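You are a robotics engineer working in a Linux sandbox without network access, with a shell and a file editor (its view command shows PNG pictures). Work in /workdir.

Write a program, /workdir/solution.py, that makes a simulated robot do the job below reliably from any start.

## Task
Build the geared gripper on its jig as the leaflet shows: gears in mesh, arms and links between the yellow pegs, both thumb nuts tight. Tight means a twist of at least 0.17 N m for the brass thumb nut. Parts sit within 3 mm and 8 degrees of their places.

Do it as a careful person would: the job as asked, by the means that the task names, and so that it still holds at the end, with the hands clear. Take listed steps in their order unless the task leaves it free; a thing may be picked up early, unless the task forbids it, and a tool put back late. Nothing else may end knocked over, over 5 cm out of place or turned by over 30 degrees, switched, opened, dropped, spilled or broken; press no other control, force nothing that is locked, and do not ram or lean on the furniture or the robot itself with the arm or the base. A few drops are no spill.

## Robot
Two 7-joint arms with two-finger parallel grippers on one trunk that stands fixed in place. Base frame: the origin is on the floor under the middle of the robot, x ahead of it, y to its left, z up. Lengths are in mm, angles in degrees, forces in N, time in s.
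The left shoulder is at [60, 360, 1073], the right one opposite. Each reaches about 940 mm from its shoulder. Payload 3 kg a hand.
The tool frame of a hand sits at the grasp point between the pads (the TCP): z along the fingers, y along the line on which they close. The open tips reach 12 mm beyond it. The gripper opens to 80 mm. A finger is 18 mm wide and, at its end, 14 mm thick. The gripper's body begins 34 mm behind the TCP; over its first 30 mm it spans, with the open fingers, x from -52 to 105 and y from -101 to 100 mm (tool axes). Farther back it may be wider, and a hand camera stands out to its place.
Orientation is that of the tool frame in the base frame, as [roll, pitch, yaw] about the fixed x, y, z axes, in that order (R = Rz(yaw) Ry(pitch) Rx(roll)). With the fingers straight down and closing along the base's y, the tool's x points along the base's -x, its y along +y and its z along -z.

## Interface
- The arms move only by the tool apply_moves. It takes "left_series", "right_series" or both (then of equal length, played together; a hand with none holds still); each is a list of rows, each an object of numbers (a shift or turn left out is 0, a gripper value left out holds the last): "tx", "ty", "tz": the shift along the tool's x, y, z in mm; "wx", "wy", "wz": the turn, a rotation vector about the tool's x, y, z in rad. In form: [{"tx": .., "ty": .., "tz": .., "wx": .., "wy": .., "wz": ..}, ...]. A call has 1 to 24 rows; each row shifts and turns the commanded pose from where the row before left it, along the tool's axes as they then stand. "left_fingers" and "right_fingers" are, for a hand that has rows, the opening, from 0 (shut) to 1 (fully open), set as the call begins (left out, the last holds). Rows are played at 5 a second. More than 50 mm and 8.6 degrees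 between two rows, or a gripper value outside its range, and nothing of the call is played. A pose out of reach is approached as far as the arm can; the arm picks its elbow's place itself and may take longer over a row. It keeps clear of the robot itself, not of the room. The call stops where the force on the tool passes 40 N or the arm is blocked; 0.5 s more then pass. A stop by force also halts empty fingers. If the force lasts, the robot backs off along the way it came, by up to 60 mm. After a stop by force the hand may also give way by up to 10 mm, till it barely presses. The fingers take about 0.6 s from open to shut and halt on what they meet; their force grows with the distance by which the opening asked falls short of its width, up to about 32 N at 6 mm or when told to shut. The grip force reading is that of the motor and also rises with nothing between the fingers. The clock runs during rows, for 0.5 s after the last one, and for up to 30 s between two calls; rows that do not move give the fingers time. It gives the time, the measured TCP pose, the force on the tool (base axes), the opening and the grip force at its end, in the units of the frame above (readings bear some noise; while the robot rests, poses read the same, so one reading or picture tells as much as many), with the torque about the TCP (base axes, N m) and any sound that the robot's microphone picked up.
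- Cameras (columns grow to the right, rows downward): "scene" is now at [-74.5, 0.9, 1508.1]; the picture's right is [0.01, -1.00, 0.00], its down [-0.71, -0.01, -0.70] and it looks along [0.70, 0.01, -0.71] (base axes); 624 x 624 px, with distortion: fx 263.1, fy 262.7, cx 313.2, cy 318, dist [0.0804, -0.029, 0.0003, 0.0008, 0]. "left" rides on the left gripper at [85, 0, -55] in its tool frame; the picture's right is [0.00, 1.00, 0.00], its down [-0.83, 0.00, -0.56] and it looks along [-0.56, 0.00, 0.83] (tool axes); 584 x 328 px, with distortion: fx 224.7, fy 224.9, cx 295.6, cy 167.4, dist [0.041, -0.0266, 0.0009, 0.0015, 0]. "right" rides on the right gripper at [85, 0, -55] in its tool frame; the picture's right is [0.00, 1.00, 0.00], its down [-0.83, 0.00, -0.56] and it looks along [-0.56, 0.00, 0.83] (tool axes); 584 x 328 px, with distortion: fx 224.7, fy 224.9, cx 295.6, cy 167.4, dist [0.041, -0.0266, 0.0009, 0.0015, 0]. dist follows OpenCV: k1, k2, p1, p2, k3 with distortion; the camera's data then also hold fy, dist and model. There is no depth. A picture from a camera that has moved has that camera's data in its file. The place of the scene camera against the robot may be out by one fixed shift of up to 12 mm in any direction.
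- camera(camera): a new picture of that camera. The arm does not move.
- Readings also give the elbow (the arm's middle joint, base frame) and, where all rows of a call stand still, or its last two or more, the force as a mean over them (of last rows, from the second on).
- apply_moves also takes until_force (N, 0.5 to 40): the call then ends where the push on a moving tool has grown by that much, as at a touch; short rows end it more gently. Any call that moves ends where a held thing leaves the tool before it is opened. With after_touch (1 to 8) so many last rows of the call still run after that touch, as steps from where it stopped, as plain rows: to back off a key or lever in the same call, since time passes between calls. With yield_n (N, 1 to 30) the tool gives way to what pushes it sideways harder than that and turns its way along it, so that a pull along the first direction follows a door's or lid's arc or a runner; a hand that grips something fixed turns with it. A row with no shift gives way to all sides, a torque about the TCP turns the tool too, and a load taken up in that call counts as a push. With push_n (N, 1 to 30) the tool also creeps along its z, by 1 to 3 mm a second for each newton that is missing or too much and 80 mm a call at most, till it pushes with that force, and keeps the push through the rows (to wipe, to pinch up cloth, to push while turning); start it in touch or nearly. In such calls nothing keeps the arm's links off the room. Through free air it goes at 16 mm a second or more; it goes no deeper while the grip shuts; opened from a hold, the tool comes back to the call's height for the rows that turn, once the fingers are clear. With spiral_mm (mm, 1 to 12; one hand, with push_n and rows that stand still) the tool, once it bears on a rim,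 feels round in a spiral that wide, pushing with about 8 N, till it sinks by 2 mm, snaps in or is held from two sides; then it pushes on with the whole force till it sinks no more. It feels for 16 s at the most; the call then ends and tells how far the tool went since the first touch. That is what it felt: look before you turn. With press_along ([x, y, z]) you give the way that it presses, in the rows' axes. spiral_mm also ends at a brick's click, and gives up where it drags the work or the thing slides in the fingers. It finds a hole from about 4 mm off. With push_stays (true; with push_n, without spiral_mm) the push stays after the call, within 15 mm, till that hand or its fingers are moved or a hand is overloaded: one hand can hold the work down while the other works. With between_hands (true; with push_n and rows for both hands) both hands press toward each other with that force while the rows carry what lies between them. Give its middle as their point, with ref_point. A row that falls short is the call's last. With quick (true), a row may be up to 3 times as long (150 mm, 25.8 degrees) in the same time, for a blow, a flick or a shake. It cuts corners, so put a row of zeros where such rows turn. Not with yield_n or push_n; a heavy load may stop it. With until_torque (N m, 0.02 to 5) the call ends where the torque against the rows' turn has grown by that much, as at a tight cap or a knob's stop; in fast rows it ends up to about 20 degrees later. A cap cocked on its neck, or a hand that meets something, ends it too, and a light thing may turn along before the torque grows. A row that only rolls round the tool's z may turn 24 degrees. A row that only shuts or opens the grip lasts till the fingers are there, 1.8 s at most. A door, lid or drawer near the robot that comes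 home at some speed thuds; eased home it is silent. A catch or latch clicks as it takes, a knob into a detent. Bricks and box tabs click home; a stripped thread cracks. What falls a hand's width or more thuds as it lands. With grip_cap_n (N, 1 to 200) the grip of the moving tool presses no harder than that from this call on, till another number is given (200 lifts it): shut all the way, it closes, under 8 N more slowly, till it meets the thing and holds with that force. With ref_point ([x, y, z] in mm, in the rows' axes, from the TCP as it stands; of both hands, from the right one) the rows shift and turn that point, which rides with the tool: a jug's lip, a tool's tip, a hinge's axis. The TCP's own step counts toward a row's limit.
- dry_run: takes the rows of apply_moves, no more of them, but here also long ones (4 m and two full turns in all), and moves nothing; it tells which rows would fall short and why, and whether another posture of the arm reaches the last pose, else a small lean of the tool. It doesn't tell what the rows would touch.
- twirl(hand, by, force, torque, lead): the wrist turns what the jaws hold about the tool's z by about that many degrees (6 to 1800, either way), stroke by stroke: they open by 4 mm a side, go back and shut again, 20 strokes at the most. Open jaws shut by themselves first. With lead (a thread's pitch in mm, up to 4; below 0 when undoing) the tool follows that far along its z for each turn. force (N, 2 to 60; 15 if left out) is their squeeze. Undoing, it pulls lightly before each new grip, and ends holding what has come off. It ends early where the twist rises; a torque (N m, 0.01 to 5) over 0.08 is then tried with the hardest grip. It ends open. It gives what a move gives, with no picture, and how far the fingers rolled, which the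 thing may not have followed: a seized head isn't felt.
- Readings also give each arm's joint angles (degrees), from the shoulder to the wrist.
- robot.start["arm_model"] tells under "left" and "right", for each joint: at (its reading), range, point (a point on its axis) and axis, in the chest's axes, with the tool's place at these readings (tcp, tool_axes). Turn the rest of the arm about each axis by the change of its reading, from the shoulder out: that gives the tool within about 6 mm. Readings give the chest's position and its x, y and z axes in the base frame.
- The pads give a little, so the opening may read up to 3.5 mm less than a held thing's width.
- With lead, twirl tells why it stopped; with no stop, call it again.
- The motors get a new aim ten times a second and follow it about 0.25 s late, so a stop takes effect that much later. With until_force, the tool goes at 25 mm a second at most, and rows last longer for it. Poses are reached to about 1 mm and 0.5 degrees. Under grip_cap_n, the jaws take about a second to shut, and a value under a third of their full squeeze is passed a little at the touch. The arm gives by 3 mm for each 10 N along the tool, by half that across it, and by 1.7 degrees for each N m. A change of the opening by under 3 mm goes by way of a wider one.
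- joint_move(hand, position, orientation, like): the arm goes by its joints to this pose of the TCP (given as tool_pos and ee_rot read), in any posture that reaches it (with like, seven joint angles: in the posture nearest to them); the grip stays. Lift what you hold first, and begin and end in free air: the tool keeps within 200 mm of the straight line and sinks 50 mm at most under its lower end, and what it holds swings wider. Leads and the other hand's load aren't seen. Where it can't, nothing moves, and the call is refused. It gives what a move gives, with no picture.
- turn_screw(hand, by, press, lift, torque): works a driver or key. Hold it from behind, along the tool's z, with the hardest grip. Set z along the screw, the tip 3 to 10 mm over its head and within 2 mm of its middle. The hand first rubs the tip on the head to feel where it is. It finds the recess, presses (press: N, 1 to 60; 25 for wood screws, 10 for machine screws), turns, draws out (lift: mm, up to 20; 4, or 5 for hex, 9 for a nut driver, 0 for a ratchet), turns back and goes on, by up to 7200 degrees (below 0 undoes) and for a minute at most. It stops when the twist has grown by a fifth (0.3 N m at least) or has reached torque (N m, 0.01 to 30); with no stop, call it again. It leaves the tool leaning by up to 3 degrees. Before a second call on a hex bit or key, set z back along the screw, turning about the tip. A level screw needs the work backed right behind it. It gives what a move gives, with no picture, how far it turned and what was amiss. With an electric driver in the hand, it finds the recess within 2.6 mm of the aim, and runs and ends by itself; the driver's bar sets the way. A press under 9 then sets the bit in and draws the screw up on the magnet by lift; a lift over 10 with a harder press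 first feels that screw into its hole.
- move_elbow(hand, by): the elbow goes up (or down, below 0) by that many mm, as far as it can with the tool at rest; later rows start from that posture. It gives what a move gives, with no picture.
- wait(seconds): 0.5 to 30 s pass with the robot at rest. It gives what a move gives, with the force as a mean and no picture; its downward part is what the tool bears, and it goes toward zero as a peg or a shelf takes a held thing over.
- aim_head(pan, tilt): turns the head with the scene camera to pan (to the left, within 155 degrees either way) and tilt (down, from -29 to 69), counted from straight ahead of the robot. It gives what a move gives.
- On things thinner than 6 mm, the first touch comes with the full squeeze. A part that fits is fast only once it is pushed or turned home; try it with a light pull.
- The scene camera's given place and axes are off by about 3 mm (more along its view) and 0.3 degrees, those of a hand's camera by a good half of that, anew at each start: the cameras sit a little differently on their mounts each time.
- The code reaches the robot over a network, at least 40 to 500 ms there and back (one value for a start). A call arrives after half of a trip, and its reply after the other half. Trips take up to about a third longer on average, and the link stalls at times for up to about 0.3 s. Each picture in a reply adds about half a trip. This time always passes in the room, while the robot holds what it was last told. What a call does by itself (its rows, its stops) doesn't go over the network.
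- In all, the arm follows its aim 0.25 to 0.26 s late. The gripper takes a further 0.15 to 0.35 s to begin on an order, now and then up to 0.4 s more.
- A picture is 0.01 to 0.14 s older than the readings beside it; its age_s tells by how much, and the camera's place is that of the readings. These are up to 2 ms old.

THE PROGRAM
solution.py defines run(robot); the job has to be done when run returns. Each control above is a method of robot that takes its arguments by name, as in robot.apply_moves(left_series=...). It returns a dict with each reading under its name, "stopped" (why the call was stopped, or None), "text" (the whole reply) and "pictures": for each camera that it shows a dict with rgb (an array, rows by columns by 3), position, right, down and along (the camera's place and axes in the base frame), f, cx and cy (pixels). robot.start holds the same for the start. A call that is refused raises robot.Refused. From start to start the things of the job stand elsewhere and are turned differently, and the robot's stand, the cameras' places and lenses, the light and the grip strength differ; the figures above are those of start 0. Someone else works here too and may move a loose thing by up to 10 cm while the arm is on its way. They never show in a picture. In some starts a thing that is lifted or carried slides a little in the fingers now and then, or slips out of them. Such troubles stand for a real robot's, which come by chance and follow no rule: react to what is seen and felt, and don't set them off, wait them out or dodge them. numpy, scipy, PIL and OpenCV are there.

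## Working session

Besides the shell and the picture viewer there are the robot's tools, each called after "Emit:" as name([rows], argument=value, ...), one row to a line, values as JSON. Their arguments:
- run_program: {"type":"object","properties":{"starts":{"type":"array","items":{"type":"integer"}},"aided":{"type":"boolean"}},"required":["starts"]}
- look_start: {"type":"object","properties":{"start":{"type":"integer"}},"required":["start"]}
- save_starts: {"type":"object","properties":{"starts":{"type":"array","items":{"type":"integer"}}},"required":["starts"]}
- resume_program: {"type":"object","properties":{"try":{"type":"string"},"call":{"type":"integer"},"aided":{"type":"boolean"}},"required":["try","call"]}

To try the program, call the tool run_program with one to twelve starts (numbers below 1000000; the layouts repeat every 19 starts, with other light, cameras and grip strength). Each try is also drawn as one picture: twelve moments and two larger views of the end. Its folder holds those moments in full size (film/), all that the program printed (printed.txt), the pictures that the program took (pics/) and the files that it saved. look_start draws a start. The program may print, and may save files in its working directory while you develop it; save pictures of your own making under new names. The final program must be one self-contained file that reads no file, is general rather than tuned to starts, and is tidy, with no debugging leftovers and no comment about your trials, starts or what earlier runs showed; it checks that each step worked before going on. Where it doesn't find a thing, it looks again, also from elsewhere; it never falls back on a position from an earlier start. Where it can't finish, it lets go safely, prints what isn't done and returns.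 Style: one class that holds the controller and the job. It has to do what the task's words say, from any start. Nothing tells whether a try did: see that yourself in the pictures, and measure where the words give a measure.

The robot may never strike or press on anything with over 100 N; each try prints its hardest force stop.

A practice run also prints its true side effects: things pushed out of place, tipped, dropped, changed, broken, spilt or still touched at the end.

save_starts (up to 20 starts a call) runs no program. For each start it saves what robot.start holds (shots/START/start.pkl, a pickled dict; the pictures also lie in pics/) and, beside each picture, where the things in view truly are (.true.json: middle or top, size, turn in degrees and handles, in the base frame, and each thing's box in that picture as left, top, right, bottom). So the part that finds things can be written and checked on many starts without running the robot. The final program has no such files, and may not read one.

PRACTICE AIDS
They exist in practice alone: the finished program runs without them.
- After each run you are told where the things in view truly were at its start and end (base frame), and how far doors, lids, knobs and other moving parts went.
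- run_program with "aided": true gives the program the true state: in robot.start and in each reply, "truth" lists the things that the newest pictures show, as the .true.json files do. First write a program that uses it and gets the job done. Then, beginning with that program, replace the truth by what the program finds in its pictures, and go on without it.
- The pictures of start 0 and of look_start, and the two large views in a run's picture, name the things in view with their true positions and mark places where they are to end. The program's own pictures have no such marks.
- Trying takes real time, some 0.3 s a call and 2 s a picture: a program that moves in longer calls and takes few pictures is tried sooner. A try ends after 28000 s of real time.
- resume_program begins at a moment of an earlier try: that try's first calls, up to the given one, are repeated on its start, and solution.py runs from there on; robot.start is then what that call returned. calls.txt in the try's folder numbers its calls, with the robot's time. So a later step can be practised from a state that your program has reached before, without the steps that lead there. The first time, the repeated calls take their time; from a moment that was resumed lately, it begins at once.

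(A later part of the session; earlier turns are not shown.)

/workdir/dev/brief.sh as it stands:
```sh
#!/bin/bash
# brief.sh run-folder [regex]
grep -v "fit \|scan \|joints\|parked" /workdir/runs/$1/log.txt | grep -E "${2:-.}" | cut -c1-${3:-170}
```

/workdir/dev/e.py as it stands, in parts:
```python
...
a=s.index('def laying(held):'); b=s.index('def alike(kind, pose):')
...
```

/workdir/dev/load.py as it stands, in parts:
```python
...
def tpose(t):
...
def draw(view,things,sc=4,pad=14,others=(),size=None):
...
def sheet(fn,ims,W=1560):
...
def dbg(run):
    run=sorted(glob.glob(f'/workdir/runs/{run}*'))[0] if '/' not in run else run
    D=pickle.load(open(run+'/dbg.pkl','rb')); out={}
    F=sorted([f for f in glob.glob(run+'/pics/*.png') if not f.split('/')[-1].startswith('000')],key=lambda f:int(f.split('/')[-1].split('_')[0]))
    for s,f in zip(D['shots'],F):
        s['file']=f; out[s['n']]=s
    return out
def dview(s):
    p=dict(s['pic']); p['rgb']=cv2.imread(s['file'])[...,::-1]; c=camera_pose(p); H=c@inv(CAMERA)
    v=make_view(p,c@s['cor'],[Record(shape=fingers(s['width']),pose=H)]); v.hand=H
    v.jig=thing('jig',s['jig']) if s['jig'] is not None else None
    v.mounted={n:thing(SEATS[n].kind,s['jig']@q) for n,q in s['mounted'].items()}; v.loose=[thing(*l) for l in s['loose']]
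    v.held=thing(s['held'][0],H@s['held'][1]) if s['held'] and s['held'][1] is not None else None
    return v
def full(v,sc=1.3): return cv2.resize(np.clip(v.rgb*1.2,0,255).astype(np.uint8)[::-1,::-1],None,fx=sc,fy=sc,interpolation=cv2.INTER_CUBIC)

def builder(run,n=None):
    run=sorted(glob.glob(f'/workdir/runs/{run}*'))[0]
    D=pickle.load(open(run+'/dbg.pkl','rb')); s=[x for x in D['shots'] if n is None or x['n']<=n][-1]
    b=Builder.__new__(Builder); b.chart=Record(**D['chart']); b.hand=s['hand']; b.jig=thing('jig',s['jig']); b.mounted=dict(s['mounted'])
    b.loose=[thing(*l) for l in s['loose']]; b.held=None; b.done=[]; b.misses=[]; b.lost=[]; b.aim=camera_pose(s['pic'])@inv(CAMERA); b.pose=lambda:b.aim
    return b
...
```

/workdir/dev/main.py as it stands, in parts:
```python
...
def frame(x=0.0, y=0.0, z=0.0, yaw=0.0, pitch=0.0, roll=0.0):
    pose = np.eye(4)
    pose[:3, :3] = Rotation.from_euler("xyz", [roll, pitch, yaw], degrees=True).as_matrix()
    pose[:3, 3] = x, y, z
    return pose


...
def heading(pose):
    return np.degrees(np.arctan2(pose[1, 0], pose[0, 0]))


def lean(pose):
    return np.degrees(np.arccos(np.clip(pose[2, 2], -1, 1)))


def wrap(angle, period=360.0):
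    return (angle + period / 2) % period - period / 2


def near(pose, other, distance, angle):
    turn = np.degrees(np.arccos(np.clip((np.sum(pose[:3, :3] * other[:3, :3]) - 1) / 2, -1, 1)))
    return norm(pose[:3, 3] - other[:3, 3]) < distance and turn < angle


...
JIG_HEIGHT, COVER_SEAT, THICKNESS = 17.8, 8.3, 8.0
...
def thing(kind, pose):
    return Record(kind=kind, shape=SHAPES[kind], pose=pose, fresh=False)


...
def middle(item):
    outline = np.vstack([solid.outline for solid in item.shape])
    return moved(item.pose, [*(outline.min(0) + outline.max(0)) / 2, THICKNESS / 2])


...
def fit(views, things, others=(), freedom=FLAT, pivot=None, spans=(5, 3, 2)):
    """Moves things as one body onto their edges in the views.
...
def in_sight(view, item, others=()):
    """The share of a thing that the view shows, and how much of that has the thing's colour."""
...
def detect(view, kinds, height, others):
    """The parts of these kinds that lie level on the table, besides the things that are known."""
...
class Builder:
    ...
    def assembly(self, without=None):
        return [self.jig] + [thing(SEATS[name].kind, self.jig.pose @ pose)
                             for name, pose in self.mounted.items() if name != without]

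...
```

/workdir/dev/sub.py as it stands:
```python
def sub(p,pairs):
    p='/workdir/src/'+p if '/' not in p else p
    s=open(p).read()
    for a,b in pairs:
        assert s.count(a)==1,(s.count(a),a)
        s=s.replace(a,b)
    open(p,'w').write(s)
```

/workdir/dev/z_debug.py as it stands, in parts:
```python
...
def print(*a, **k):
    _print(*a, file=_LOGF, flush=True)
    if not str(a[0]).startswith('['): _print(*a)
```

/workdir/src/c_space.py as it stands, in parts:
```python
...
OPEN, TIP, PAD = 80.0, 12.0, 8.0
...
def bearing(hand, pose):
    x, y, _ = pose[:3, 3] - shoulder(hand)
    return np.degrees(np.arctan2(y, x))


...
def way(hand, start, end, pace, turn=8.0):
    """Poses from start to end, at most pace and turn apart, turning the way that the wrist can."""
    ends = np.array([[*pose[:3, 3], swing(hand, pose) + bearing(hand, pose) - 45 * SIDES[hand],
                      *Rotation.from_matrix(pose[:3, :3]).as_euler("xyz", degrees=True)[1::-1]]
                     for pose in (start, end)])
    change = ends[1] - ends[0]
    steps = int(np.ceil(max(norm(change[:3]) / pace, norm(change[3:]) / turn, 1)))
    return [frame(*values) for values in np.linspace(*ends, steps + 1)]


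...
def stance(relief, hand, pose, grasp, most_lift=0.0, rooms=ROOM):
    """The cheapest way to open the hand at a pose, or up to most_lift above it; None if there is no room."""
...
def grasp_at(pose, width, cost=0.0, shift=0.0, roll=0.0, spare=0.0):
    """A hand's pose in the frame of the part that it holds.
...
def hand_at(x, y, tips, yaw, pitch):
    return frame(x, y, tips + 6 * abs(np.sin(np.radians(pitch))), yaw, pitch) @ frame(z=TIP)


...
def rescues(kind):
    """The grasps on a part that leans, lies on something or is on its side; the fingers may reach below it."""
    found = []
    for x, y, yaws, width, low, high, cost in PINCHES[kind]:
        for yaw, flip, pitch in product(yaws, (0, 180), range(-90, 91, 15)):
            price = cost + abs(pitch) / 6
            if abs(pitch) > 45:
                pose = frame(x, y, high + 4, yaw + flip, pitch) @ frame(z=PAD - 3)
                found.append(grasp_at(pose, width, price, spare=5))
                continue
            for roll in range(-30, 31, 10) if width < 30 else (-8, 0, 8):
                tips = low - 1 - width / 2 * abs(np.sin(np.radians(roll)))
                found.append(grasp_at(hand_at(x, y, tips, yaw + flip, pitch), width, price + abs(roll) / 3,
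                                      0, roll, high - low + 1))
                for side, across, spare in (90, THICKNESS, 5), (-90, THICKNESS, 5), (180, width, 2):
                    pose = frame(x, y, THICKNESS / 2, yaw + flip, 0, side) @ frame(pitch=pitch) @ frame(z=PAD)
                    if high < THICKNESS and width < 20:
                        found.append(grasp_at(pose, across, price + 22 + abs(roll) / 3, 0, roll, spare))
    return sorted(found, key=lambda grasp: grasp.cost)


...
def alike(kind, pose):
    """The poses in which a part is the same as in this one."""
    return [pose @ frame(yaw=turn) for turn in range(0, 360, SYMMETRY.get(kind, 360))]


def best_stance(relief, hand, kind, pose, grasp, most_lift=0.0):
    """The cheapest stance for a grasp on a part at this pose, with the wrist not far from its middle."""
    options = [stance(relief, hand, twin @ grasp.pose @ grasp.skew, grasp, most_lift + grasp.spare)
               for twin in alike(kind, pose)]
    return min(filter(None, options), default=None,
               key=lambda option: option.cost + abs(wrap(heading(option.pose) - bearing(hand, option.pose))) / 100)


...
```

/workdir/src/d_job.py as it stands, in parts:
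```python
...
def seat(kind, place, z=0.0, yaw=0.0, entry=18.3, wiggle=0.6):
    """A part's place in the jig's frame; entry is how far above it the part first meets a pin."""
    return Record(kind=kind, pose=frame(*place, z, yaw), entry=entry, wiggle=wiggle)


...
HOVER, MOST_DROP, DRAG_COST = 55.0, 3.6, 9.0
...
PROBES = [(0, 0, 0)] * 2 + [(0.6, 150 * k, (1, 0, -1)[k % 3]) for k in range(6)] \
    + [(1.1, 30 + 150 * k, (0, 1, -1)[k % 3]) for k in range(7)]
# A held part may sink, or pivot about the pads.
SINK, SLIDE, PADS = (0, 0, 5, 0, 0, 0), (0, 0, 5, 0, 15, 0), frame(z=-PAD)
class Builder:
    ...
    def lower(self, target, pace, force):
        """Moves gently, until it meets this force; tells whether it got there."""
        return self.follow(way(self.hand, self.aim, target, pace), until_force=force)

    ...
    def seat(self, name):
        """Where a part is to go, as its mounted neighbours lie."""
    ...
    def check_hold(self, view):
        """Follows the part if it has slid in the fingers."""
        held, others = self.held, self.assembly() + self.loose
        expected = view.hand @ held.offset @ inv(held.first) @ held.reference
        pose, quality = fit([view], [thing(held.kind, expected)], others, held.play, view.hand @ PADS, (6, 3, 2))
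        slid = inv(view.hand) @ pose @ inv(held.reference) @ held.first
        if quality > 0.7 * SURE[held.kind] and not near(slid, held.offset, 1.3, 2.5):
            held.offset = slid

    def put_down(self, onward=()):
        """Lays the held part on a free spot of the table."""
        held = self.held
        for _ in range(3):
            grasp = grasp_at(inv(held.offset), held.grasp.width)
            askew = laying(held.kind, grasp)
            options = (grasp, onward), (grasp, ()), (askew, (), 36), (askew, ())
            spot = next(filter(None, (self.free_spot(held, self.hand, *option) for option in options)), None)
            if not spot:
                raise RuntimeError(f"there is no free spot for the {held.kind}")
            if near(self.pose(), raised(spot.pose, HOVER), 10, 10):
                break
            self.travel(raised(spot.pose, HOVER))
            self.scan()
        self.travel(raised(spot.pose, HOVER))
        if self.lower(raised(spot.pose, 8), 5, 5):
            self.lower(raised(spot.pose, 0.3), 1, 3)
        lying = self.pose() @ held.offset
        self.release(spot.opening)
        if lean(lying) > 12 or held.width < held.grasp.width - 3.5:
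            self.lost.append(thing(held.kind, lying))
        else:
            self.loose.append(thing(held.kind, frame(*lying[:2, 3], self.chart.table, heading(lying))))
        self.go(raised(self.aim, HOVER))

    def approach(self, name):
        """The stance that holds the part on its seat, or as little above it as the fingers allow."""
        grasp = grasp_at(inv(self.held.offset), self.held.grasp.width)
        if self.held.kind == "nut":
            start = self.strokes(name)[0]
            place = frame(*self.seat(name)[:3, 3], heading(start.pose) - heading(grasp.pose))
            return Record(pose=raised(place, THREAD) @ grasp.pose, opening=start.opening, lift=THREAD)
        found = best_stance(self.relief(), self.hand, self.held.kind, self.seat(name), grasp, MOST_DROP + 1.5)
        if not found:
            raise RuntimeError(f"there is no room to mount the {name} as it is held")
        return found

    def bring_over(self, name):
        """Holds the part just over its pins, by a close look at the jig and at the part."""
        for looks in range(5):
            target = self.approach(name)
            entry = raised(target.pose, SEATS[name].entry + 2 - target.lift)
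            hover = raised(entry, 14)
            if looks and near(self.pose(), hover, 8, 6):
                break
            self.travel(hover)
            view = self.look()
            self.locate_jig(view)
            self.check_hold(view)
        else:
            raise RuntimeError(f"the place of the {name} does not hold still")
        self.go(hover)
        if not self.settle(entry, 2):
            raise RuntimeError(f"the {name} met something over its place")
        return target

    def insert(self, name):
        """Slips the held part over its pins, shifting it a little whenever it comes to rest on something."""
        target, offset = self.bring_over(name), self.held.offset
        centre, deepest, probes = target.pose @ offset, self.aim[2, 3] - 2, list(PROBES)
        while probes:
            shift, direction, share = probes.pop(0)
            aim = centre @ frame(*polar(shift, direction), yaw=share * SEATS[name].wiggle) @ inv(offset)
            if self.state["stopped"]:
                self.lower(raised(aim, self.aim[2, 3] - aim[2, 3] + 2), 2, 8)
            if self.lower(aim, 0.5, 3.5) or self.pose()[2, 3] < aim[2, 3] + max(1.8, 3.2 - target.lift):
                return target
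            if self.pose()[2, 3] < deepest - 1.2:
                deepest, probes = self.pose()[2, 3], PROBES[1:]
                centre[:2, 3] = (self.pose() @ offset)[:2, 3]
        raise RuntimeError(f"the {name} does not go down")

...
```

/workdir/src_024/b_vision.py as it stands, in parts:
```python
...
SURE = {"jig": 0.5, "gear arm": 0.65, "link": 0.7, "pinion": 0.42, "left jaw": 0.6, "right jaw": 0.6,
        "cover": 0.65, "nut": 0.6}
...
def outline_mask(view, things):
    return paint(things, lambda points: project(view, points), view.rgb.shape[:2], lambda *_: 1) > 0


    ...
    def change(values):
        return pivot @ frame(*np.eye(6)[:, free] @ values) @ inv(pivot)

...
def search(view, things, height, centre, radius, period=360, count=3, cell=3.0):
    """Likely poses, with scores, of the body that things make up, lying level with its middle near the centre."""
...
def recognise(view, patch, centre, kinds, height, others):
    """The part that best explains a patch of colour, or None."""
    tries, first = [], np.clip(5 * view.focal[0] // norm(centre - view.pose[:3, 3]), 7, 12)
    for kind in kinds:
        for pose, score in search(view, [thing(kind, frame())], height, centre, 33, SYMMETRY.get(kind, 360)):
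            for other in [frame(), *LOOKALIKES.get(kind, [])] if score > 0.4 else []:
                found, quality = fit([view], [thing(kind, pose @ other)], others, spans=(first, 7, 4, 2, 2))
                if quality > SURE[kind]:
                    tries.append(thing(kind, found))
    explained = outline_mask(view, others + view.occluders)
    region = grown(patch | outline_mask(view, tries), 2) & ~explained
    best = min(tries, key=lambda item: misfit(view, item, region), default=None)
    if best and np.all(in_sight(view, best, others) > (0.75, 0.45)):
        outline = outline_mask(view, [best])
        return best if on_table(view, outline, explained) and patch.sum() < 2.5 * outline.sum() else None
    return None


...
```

```bash
cd /workdir; for s in 21; do echo "== $s"; dev/brief.sh 025_start$s 'HUNTED|grip |DROP|slipped|no hand|shut to|met some|drag|row 1 st|stay in|lie flat|go down' 190 | sed 's/\.0,/,/g; s/\.0\]/]/g' | tail -n +4; done; awk '/#480\]/{f=1} f{print; n++} n>30{exit}' runs/025_start11/log.txt | grep -v joints | cut -c1-200
```

```text
== 21
[ 574.0 #315] DROP left jaw
[ 591.6 #326] HUNTED left jaw [662.68, 72.92, 774.06, -19.5, -15.65, 90.37] [699.  56. 771.] [([697, 50, 772], -19, 90)]
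[ 622.7 #331] grip left left jaw grasp [77.38, -15.98, 17.41, -112, -45, 0] at [727.72, 31.86, 779.54, -115.75, 45, 11] open 38.0
the fingers met something beside the left jaw
[ 647.7 #346] HUNTED left jaw [660.18, 75.56, 773.69, -18.11, -16.28, 90.74] [697.  60. 771.] [([696, 51, 772], -18, 90)]
[ 680.5 #349] grip left left jaw grasp [78.37, -14.36, 17.34, -112, -45, 0] at [726.26, 36.21, 781.78, -113.66, 45.42, 11.84] open 38.0
the fingers met something beside the left jaw
[ 703.6 #363] HUNTED left jaw None None [([695, 53, 772], -18, 90)]
[ 783.9 #399] HUNTED left jaw [659.89, 74.64, 774.56, -16.83, -15.01, 86.75] [697.  59. 772.] [([695, 53, 772], -18, 90)]
[ 811.0 #401] grip right left jaw grasp [52.89, -9.84, 4, -21.2, 0, -90] at [709.85, 54.77, 778.99, -18.01, 6.16, -3.15] open 14.0
[ 856.8 #424] HUNTED left jaw [616.8, -83.63, 739.13, -162.53, 0.1, 0.85] [577. -82. 743.] [([577, -81, 751], 107, 0)]
[ 888.8 #437] DROP left jaw
[ 908.0 #448] HUNTED left jaw [681.87, 46.25, 783.96, 131.84, 32.54, -89.73] [653.  73. 775.] [([648, 70, 775], 130, 89)]
[ 933.8 #449] grip right left jaw grasp [70.09, -42.21, 18.69, -90, 45, 0] at [617, 92.48, 783.35, 69.89, -36.39, -21.93] open 34.8
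[1084.6 #528] DROP right jaw
[1101.9 #540] HUNTED right jaw [694.24, 24.94, 779.15, 83.96, 49.6, 86.44] [701.  59. 759.] [([690, 16, 772], -118, 90)]
[1137.3 #542] grip right right jaw grasp [-3.1, 6.28, 4, 48.05, 0, -90] at [698.14, 27.5, 785.73, 86.61, 1.61, -2.31] open 20.0
the fingers shut to 0.0 mm on the right jaw
[1164.4 #559] HUNTED right jaw [679.56, -26.67, 774.16, 62.17, -14.74, -89.96] [695.  10. 771.] [([689, 14, 772], -117, 90)]
[1195.4 #561] grip right right jaw grasp [51.14, 8.28, 4, 6.2, 0, 90] at [700.08, 20.81, 779.16, 62.18, -8.54, 0.04] open 14.0
[1235.2 #583] HUNTED right jaw [562.64, -55.3, 746.52, -23.55, -23.53, -89.78] [601. -67. 749.] [([604, -60, 750], 157, 90)]
[1272.0 #588] grip left right jaw grasp [74.24, 22.24, 21.3, -68, 75, 0] at [641.69, -66.43, 755.85, -113.87, -14.79, 1.58] open 37.0
the fingers met something beside the right jaw
[1295.3 #602] HUNTED right jaw [562.11, -54.18, 746.73, -22.78, -23.69, -91.98] [600. -66. 750.] [([603, -61, 750], 157, 90)]
[1325.4 #604] grip left right jaw grasp [73.87, 23.06, 20, 0, 90, 68] at [640.7, -66.38, 754.67, -113.58, -1.82, 1.7] open 37.0
row 1 steps farther than a row can; nothing moved
row 1 steps farther than a row can; nothing moved
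[1374.3 #635] HUNTED right jaw [517.02, -55.91, 747.92, -42.41, 20.97, 86.27] [544. -85. 747.] [([540, -91, 748], 139, 90)]
[1412.9 #638] grip left right jaw grasp [71.81, 38.11, 18.23, -90, -45, 0] at [564.21, -119.73, 759.56, -149.84, 38.02, -7.01] open 34.8
the fingers met something beside the right jaw
[1446.2 #657] DROP cover
[1462.3 #668] HUNTED cover [639, 56.02, 780.71, 0.37, 2.57, -10.59] [638.  57. 785.] [([638, 56, 786], -89, 11)]
[1471.0 #670] grip left cover grasp [-36, 0, 13.5, 0, 0, 0] at [603.61, 58.27, 795.58, 0.37, 2.57, -10.59] open 71.2
[1509.6 #694] HUNTED cover [578.87, -71.96, 747.75, 0.81, 7.39, -5.35] [579. -72. 752.] [([578, -73, 753], -88, 9)]
[1517.8 #696] grip left cover grasp [-36, 0, 13.5, 0, 0, 0] at [544.89, -71.19, 765.71, 0.81, 7.39, -5.35] open 71.2
[1557.0 #720] HUNTED cover [581.04, -74.74, 747.39, 2.05, 6.86, -5.51] [581. -74. 751.] [([581, -75, 752], -87, 9)]
[1565.6 #722] grip left cover grasp [-36, 0, 13.5, 0, 0, 0] at [546.88, -74.66, 765.02, 2.05, 6.86, -5.51] open 71.2
the fingers met something beside the cover
[1589.8 #737] HUNTED cover [581.72, -74.62, 747.39, 2.18, 7, -5.74] [581. -74. 751.] [([581, -75, 752], -87, 9)]
[1598.4 #739] grip left cover grasp [-18, 0, 13.5, 0, 0, 0] at [565.45, -73.89, 762.92, 2.18, 7, -5.74] open 71.2
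the fingers met something beside the cover
[1622.4 #754] HUNTED cover [581.52, -74.36, 747.25, 1.69, 6.99, -5.39] [581. -74. 751.] [([581, -75, 752], -88, 9)]
[1636.0 #757] grip left cover grasp [-36, 0, 13.5, 180, 0, 0] at [547.4, -74.09, 764.97, -178.31, -6.99, 5.39] open 71.2
[1677.5 #781] HUNTED cover [582.01, -71.74, 747.4, 1.63, 6.79, -5.55] [582. -71. 751.] [([582, -72, 752], -88, 9)]
[1690.3 #784] grip left cover grasp [-36, 0, 13.5, 180, 0, 0] at [547.83, -71.41, 765, -178.37, -6.79, 5.55] open 71.2
[1732.8 #808] HUNTED cover [581.05, -71.31, 747.27, -0.35, 6.63, -5.73] [581. -71. 751.] [([581, -72, 752], -90, 9)]
[1746.4 #811] grip left cover grasp [-36, 0, 13.5, 180, 0, 0] at [546.85, -69.75, 764.77, 179.65, -6.63, 5.73] open 71.2
[1788.3 #835] HUNTED cover [579.66, -72.05, 747.35, -0.23, 6.77, -5.83] [579. -72. 751.] [([579, -73, 752], -89, 9)]
[1802.4 #838] grip left cover grasp [-36, 0, 13.5, 180, 0, 0] at [545.5, -70.54, 764.93, 179.77, -6.77, 5.83] open 71.2
[1843.8 #862] HUNTED cover [578.76, -74.23, 747.47, 0.84, 6.87, -5.84] [578. -74. 752.] [([578, -75, 752], -88, 9)]
[1857.3 #865] grip left cover grasp [-36, 0, 13.5, 180, 0, 0] at [544.61, -73.36, 765.11, -179.16, -6.87, 5.84] open 71.2
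[1898.5 #889] HUNTED cover [579.37, -71.92, 747.3, 0.48, 6.89, -5.39] [579. -72. 751.] [([579, -73, 752], -89, 9)]
[1912.5 #892] grip left cover grasp [-36, 0, 13.5, 180, 0, 0] at [545.24, -70.95, 764.96, -179.52, -6.89, 5.39] open 71.2
[1953.9 #916] HUNTED cover [580.62, -71.66, 747.09, -0.15, 6.78, -5.21] [580. -71. 751.] [([580, -72, 752], -90, 9)]
[1968.3 #919] grip left cover grasp [-36, 0, 13.5, 180, 0, 0] at [546.46, -70.34, 764.69, 179.85, -6.78, 5.21] open 71.2
[2009.3 #943] HUNTED cover [579.49, -71.48, 747.38, 0.08, 6.97, -5.24] [579. -71. 751.] [([579, -72, 752], -89, 9)]
[2023.3 #946] grip left cover grasp [-36, 0, 13.5, 180, 0, 0] at [545.39, -70.29, 765.09, -179.92, -6.97, 5.24] open 71.2
[2064.2 #970] HUNTED cover [579.03, -72.02, 747.32, 0.07, 6.88, -5.47] [579. -72. 751.] [([579, -73, 752], -89, 9)]
[2078.6 #973] grip left cover grasp [-36, 0, 13.5, 180, 0, 0] at [544.9, -70.78, 764.98, -179.93, -6.88, 5.47] open 71.2
the cover does not stay in sight
[2123.5 #1000] HUNTED cover [580.19, -71.82, 747.32, -0.75, 6.78, -5.16] [580. -71. 751.] [([580, -72, 752], -90, 9)]
[2137.4 #1003] grip left cover grasp [-36, 0, 13.5, 180, 0, 0] at [546.05, -70.16, 764.92, 179.25, -6.78, 5.16] open 71.2
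[2178.7 #1027] HUNTED cover [580.49, -71.08, 747.16, 0.25, 6.89, -4.87] [580. -71. 751.] [([580, -72, 752], -89, 9)]
[2194.1 #1030] grip left cover grasp [-36, 0, 13.5, 180, 0, 0] at [546.36, -70.09, 764.84, -179.75, -6.89, 4.87] open 71.2
[2235.8 #1054] HUNTED cover [580.67, -72.22, 747.17, 0.56, 6.8, -5.05] [580. -72. 751.] [([580, -73, 752], -89, 9)]
[2249.7 #1057] grip left cover grasp [-36, 0, 13.5, 180, 0, 0] at [546.51, -71.37, 764.78, -179.44, -6.8, 5.05] open 71.2
[2290.9 #1081] HUNTED cover [578.76, -72.06, 747.3, 0.21, 6.86, -5.19] [578. -72. 751.] [([578, -73, 752], -89, 9)]
[2304.7 #1084] grip left cover grasp [-36, 0, 13.5, 180, 0, 0] at [544.61, -70.96, 764.95, -179.79, -6.86, 5.19] open 71.2
the cover slipped out of the fingers
[2335.7 #1103] HUNTED cover [555.93, -68.89, 747.91, -7.59, 7.05, -6.49] [556. -68. 752.] [([555, -69, 753], -97, 10)]
[2344.4 #1105] grip left cover grasp [-18, 0, 13.5, 0, 0, 0] at [540.05, -65.23, 763.43, -7.59, 7.05, -6.49] open 71.2
[2383.6 #1128] HUNTED cover [579.35, -74.55, 745.7, 0.11, 5.31, -5.05] [579. -74. 750.] [([579, -75, 751], -89, 7)]
[2396.8 #1130] grip left cover grasp [-36, 0, 13.5, 180, 0, 0] at [544.75, -73.43, 762.42, -179.89, -5.31, 5.05] open 71.2
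the fingers met something beside the cover
[ 987.5 #480] grip right right jaw grasp [72.0, 27.7, 21.0, 180.0, 0.0, 0.0] at [690.89, -123.6, 762.34, 60.7, -22.71, -2.85] open 25.0
[ 995.5 #486]    fit measure_hold right jaw q 0.35 [-0.34, 0.04, 0.0, -0.68, 0.0, 0.0]
[ 995.5 #486]    fit measure_hold right jaw q 0.28 [-0.08, -0.0, 0.36, 0.0, 0.36, 0.0]
[ 995.5 #486] held right jaw 12.7 [72.43, 27.76, -20.23, 180.0, 0.06, -0.16] ref [72.51, 27.76, -19.86, 180.0, 0.43, -0.16]
[ 995.5 #486] put down
[1000.7 #489] scan right cover(762,105,-2) nut(737,284,10) nut(773,182,11)
[1008.5 #492] release [578.84, -40.21, 760.67, 60.0, -0.1, -0.3] F [-0.2  0.4  2.7] w 12.7
[1011.4 #494] plan right jaw right jaw left grasp [16.88, 5.5, 14.5, 18.05, 0.0, 0.0] at [587.45, 19.01, 754.29, -101.95, 0.0, 0.0] cost 1.5 open 27.2 direct
[1016.7 #497]    reply None ['right hand out of reach, approached as far as the arm can: row 1'] [421.2, -472.6, 1001.5] F [0.7, -0.4, -0.2] T [-0.05, -0.03, 0.0]
[1017.8 #497]    parked right [-19.7, -24.3, 2.5, 154.8, 1.1, 49.6, -18.3] [421.2, -472.6, 1001.5]
[1023.4 #500] scan left cover(762,105,-2) nut(737,284,10) nut(773,182,11) left jaw*(579,-1,-84)
[1023.4 #500] HUNT right jaw [581.0, -1.0, 744.0]
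[1039.0 #508] HUNTED right jaw None None [([582.0, -1.0, 751.0], 150.0, 0)]
[1043.0 #511] scan left cover(762,105,-2) nut(737,284,19) nut(773,183,11) right jaw(581,-2,-120)
[1043.0 #511] plan right jaw right jaw left grasp [16.88, 5.5, 14.5, 18.05, 0.0, 0.0] at [585.15, 20.34, 754.29, -102.38, 0.0, 0.0] cost 1.0 open 27.2 direct
[1050.9 #514] scan left cover(762,105,-2) nut(737,284,19) nut(773,183,11) left jaw*(579,-1,-84)
[1050.9 #514] HUNT right jaw [581.0, -1.0, 744.0]
[1066.4 #522] HUNTED right jaw None None [([582.0, -1.0, 751.0], 150.0, 0)]
```

```bash
cd /workdir/dev; cat > t3.py <<'EOF'
from load import *
run='025_start11'; D=dbg(run); ims=[]
for n in (500,514,511):
    v=dview(D[n]); b=builder(run,n); others=b.assembly()+[p for p in b.loose if 'jaw' not in p.kind]
    ims.append(full(v,1.3))
    t=[t for t in D[n]['truth'] if t['name']=='right jaw'][0]; T=tpose(t)
    p,q=fit([v],[T],others); print(n,'true fit',q,in_sight(v,thing('right jaw',p),others))
    for it in detect(v,['left jaw','right jaw'],b.chart.table,others):
        print(it.kind,middle(it),heading(it.pose),fit([v],[it],others,spans=[2])[1],in_sight(v,it,others)); ims.append(draw(v,[it],3,10,others))
    ims.append(draw(v,[thing('right jaw',p)],3,10,others))
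sheet('/tmp/a.png',ims)
EOF
python t3.py
```

```text
500 true fit 0.9112426035502958 [1.  0.9]
left jaw [579.35  -1.07 743.79] -83.99371824716448 0.6309523809523809 [1.   0.81]
514 true fit 0.9112426035502958 [1.  0.9]
left jaw [579.36  -1.02 743.79] -83.85965573395781 0.6309523809523809 [1.   0.81]
511 true fit 0.7543859649122807 [1.   0.89]
right jaw [581.35  -1.52 743.79] -120.43016210085821 0.7529411764705882 [1.   0.89]
```

View /tmp/a.png

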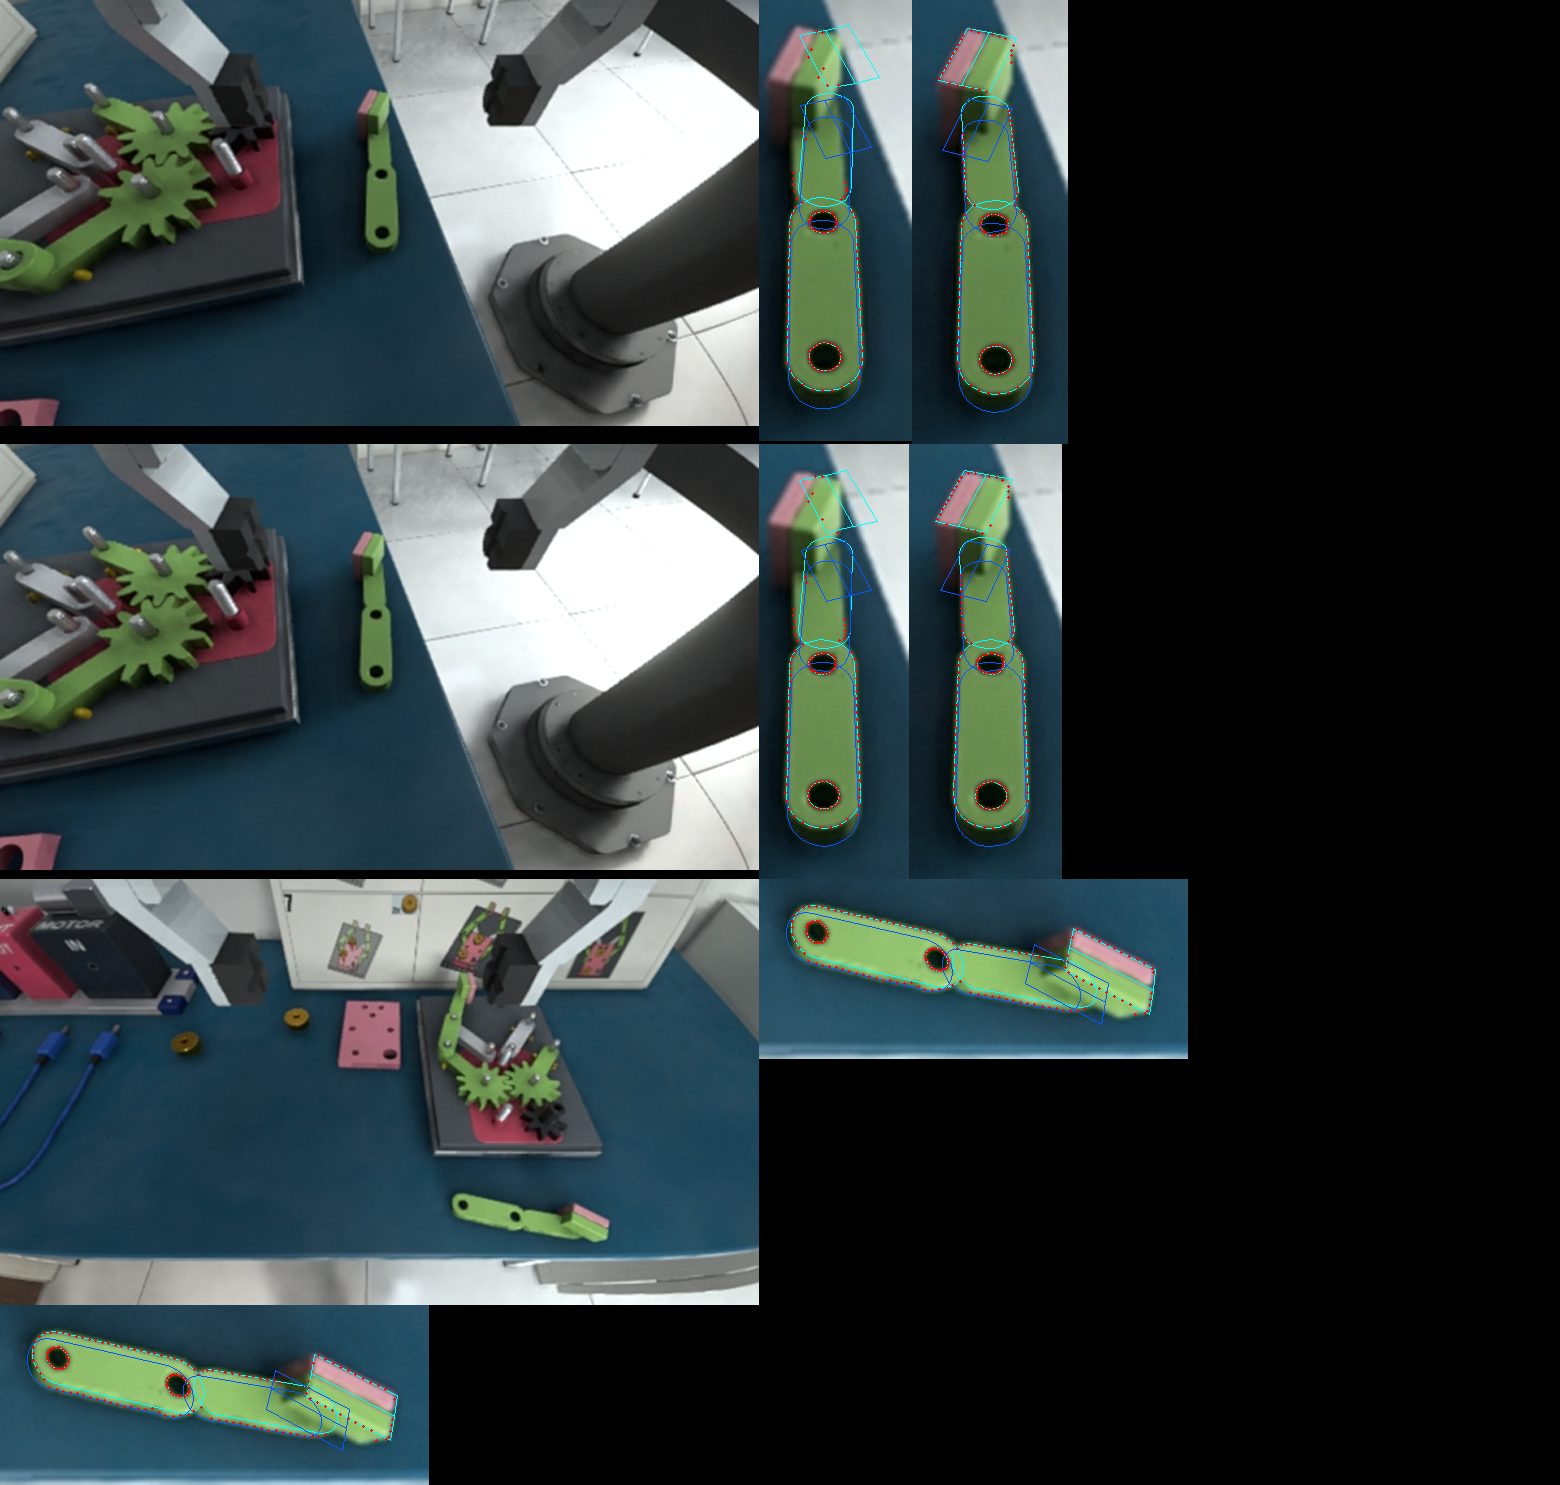

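```bash
cd /workdir/dev; cat > e.py <<'EOF'
from sub import sub
sub('b_vision.py',[
('''                    tries.append(thing(kind, found))
    explained = outline_mask(view, others + view.occluders)
''','''                    tries.append((quality, thing(kind, found)))
    tries = [item for quality, item in tries if quality > max(entry[0] for entry in tries) - 0.2]
    explained = outline_mask(view, others + view.occluders)
'''),
])
sub('c_space.py',[
('''    change = ends[1] - ends[0]
    steps = int(np.ceil(max(norm(change[:3]) / pace, norm(change[3:]) / turn, 1)))
''','''    *shift, yaw, pitch, roll = np.abs(ends[1] - ends[0])
    steps = int(np.ceil(max(norm(shift) / pace, np.hypot(yaw + roll, pitch) / turn, 1)))
'''),
('''                pose = frame(x, y, high + 4, yaw + flip, pitch) @ frame(z=PAD - 3)
''','''                pose = frame(x, y, high + 6, yaw + flip, pitch) @ frame(z=PAD - 3)
'''),
('''                tips = low - 1 - width / 2 * abs(np.sin(np.radians(roll)))
                found.append(grasp_at(hand_at(x, y, tips, yaw + flip, pitch), width, price + abs(roll) / 3,
                                      0, roll, high - low + 1))
''','''                tips = low - 1 - width / 2 * abs(np.sin(np.radians(roll))) if low < THICKNESS else low + 3
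                found.append(grasp_at(hand_at(x, y, tips, yaw + flip, pitch), width, price + abs(roll) / 3,
                                      0, roll, min(high - low + 1, high - tips + 1)))
'''),
('''def best_stance(relief, hand, kind, pose, grasp, most_lift=0.0):
    """The cheapest stance for a grasp on a part at this pose, with the wrist not far from its middle."""
    options = [stance(relief, hand, twin @ grasp.pose @ grasp.skew, grasp, most_lift + grasp.spare)
               for twin in alike(kind, pose)]
    return min(filter(None, options), default=None,
               key=lambda option: option.cost + abs(wrap(heading(option.pose) - bearing(hand, option.pose))) / 100)
''','''def best_stance(relief, hand, kind, pose, grasp, most_lift=0.0, like=None):
    """The cheapest stance for a grasp on a part at this pose, heading away from the shoulder or like another pose."""
    def price(option):
        if like is None:
            return option.cost + abs(wrap(heading(option.pose) - bearing(hand, option.pose))) / 100
        return option.cost + abs(wrap(heading(option.pose) - heading(like))) / 10

    options = [stance(relief, hand, twin @ grasp.pose @ grasp.skew, grasp, most_lift + grasp.spare)
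               for twin in alike(kind, pose)]
    return min(filter(None, options), default=None, key=price)
'''),
])
sub('d_job.py',[
('(askew, (), 36)','(askew, (), 52)'),
('    def approach(self, name):','    def approach(self, name, like):'),
('self.seat(name), grasp, MOST_DROP + 1.5)','self.seat(name), grasp, MOST_DROP + 1.5, like)'),
('target = self.approach(name)','target = self.approach(name, self.pose() if looks else None)'),
('''        pose, quality = fit([view], [thing(held.kind, expected)], others, held.play, view.hand @ PADS, (6, 3, 2))
''','''        pads = view.hand @ PADS
        guesses = [pads @ frame(pitch=pitch) @ inv(pads) @ expected for pitch in (0, -12, 12, -24, 24)]
        fits = [fit([view], [thing(held.kind, guess)], others, held.play, pads, (6, 3, 2))
                for guess in guesses[:1 if held.play is SINK else None]]
        pose, quality = fits[0] if fits[0][1] > SURE[held.kind] else max(fits, key=lambda result: result[1])
'''),
('''    + [(1.1, 30 + 150 * k, (0, 1, -1)[k % 3]) for k in range(7)]''','''    + [(1.1, 30 + 150 * k, (0, 1.5, -1.5)[k % 3]) for k in range(9)]'''),
('''            if self.lower(aim, 0.5, 3.5) or self.pose()[2, 3] < aim[2, 3] + max(1.8, 3.2 - target.lift):
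''','''            slack = 3.2 if len(probes) < 5 and self.held.kind != "nut" else max(1.8, 3.2 - target.lift)
            if self.lower(aim, 0.5, 3.5) or self.pose()[2, 3] < aim[2, 3] + slack:
'''),
])
EOF
python e.py; python t3.py; cat v5.py | head -40; cat > t4.py <<'EOF'
from load import *
import re
from multiprocessing import Pool
cv2.setNumThreads(1)
def one(r):
    run=r.split('/')[-1]; D=dbg(run); out=[]; prev=None
    for l in open(r+'/log.txt'):
        m=re.search(r"#(\d+)\] hold (\w+) (\[.*?\]) \[\((\[.*?\]), (.*?), (.*?)\)",l)
        if m and int(m[1]) in D:
            n=int(m[1]); v=dview(D[n]); b=builder(run,n); kind,off=D[n]['held']
            if prev is None: continue
            b.held=Record(kind=kind,offset=off,first=prev[0],reference=prev[1],play=SINK if kind=='pinion' else SLIDE); b.check_hold(v)
            old=frame(*eval(m[3])); P=v.hand@b.held.offset
            T=[t for t in D[n]['truth'] or [] if norm(np.array(t['centre'])-middle(thing(kind,P)))<16]
            if not near(old,b.held.offset,.5,.5) or T and abs(T[0]['tilt']-lean(P))>3: out.append(f"{run} {n} {kind} old lean {lean(v.hand@old):.0f} new {lean(P):.0f} true {[t['tilt'] for t in T]}")
        if m:=re.search(r"\] held .*? (\[.*?\]) ref (\[.*?\])",l): prev=frame(*eval(m[1])),frame(*eval(m[2]))
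    return out
for o in Pool(2).imap(one,sorted(glob.glob('/workdir/runs/02[1-5]*')+glob.glob('/workdir/runs/017*'))):
    for l in o: print(l,flush=True)
EOF
time python t4.py 2>&1 | tail -30
```

```text
500 true fit 0.9112426035502958 [1.  0.9]
right jaw [581.12  -1.41 743.79] -120.42364675104245 0.9176470588235294 [1.  0.9]
514 true fit 0.9112426035502958 [1.  0.9]
right jaw [581.05  -1.34 743.79] -120.45427154338032 0.9230769230769231 [1.  0.9]
511 true fit 0.7543859649122807 [1.   0.89]
right jaw [581.35  -1.52 743.79] -120.43016210085821 0.7529411764705882 [1.   0.89]
from load import *
from multiprocessing import Pool
cv2.setNumThreads(1)
CAL=pickle.load(open('cal.pkl','rb'))
def job(run):
    S=shots(run); out=[]
    for tag,s in S.items():
        if 'sur' not in tag and not tag.endswith(('part1','part3')): continue
        v=mkview(s,CAL[run,s['hand']]); T=[t for t in map(tpose,s['truth']) if t]; J=[t for t in T if t.kind=='jig']; t0=time.time()
        D=detect(v,PARTS,740,J); dt=time.time()-t0
        for d in D:
            m=[t for t in T if t.kind==d.kind and norm(middle(t)-middle(d))<12]
            e=(norm(middle(m[0])-middle(d)),abs(wrap(heading(m[0].pose)-heading(d.pose),SYMMETRY.get(d.kind,360)))) if m else (99,99)
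            out.append((run,tag,d.kind,'det',*in_sight(v,d,J),norm(middle(d)-v.pose[:3,3]),*e,middle(d)[:2].round(),dt))
        for t in T:
            if t.kind!='jig' and not any(d.kind==t.kind and norm(middle(t)-middle(d))<12 for d in D):
                out.append((run,tag,t.kind,'miss',*in_sight(v,t,J),norm(middle(t)-v.pose[:3,3]),0,0,project(v,middle(t)).round(),dt))
    return out
runs=[r.split('/')[-1] for r in sorted(glob.glob('/workdir/runs/009_*'))]
R=sum(Pool(2).map(job,runs),[]); pickle.dump(R,open('det.pkl','wb'))
print('time',np.mean([r[-1] for r in R]))
f=lambda r:' '.join(f'{x:.2f}' if isinstance(x,float) else str(x) for x in r[:-1])
for k in PARTS:
    g=np.array([r[4:9] for r in R if r[2]==k and r[3]=='det' and r[7]<3 and r[8]<6]); print('==',k,len(g),'pct 0/5/50 sight,share:',np.percentile(g[:,:2],[0,5,50],axis=0).T.round(2).tolist())
    b=[r for r in R if r[2]==k and r[3]=='det' and not(r[7]<3 and r[8]<6)]; m=[r for r in R if r[2]==k and r[3]=='miss' and r[4]>.8 and r[6]<340]; print(' bad',len(b),'miss',len(m))
    for r in b[:6]+m[:6]: print('   ',f(r))
017_start12 165 pinion old lean 4 new 0 true [0]
024_start21 154 link old lean 0 new 0 true [5]
024_start21 215 left jaw old lean 0 new 23 true [22]
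025_start18 200 link old lean 0 new 2 true [0]
025_start21 74 gear arm old lean 0 new 15 true [17]
real	0m27.998s
user	0m51.032s
sys	0m1.777s
```

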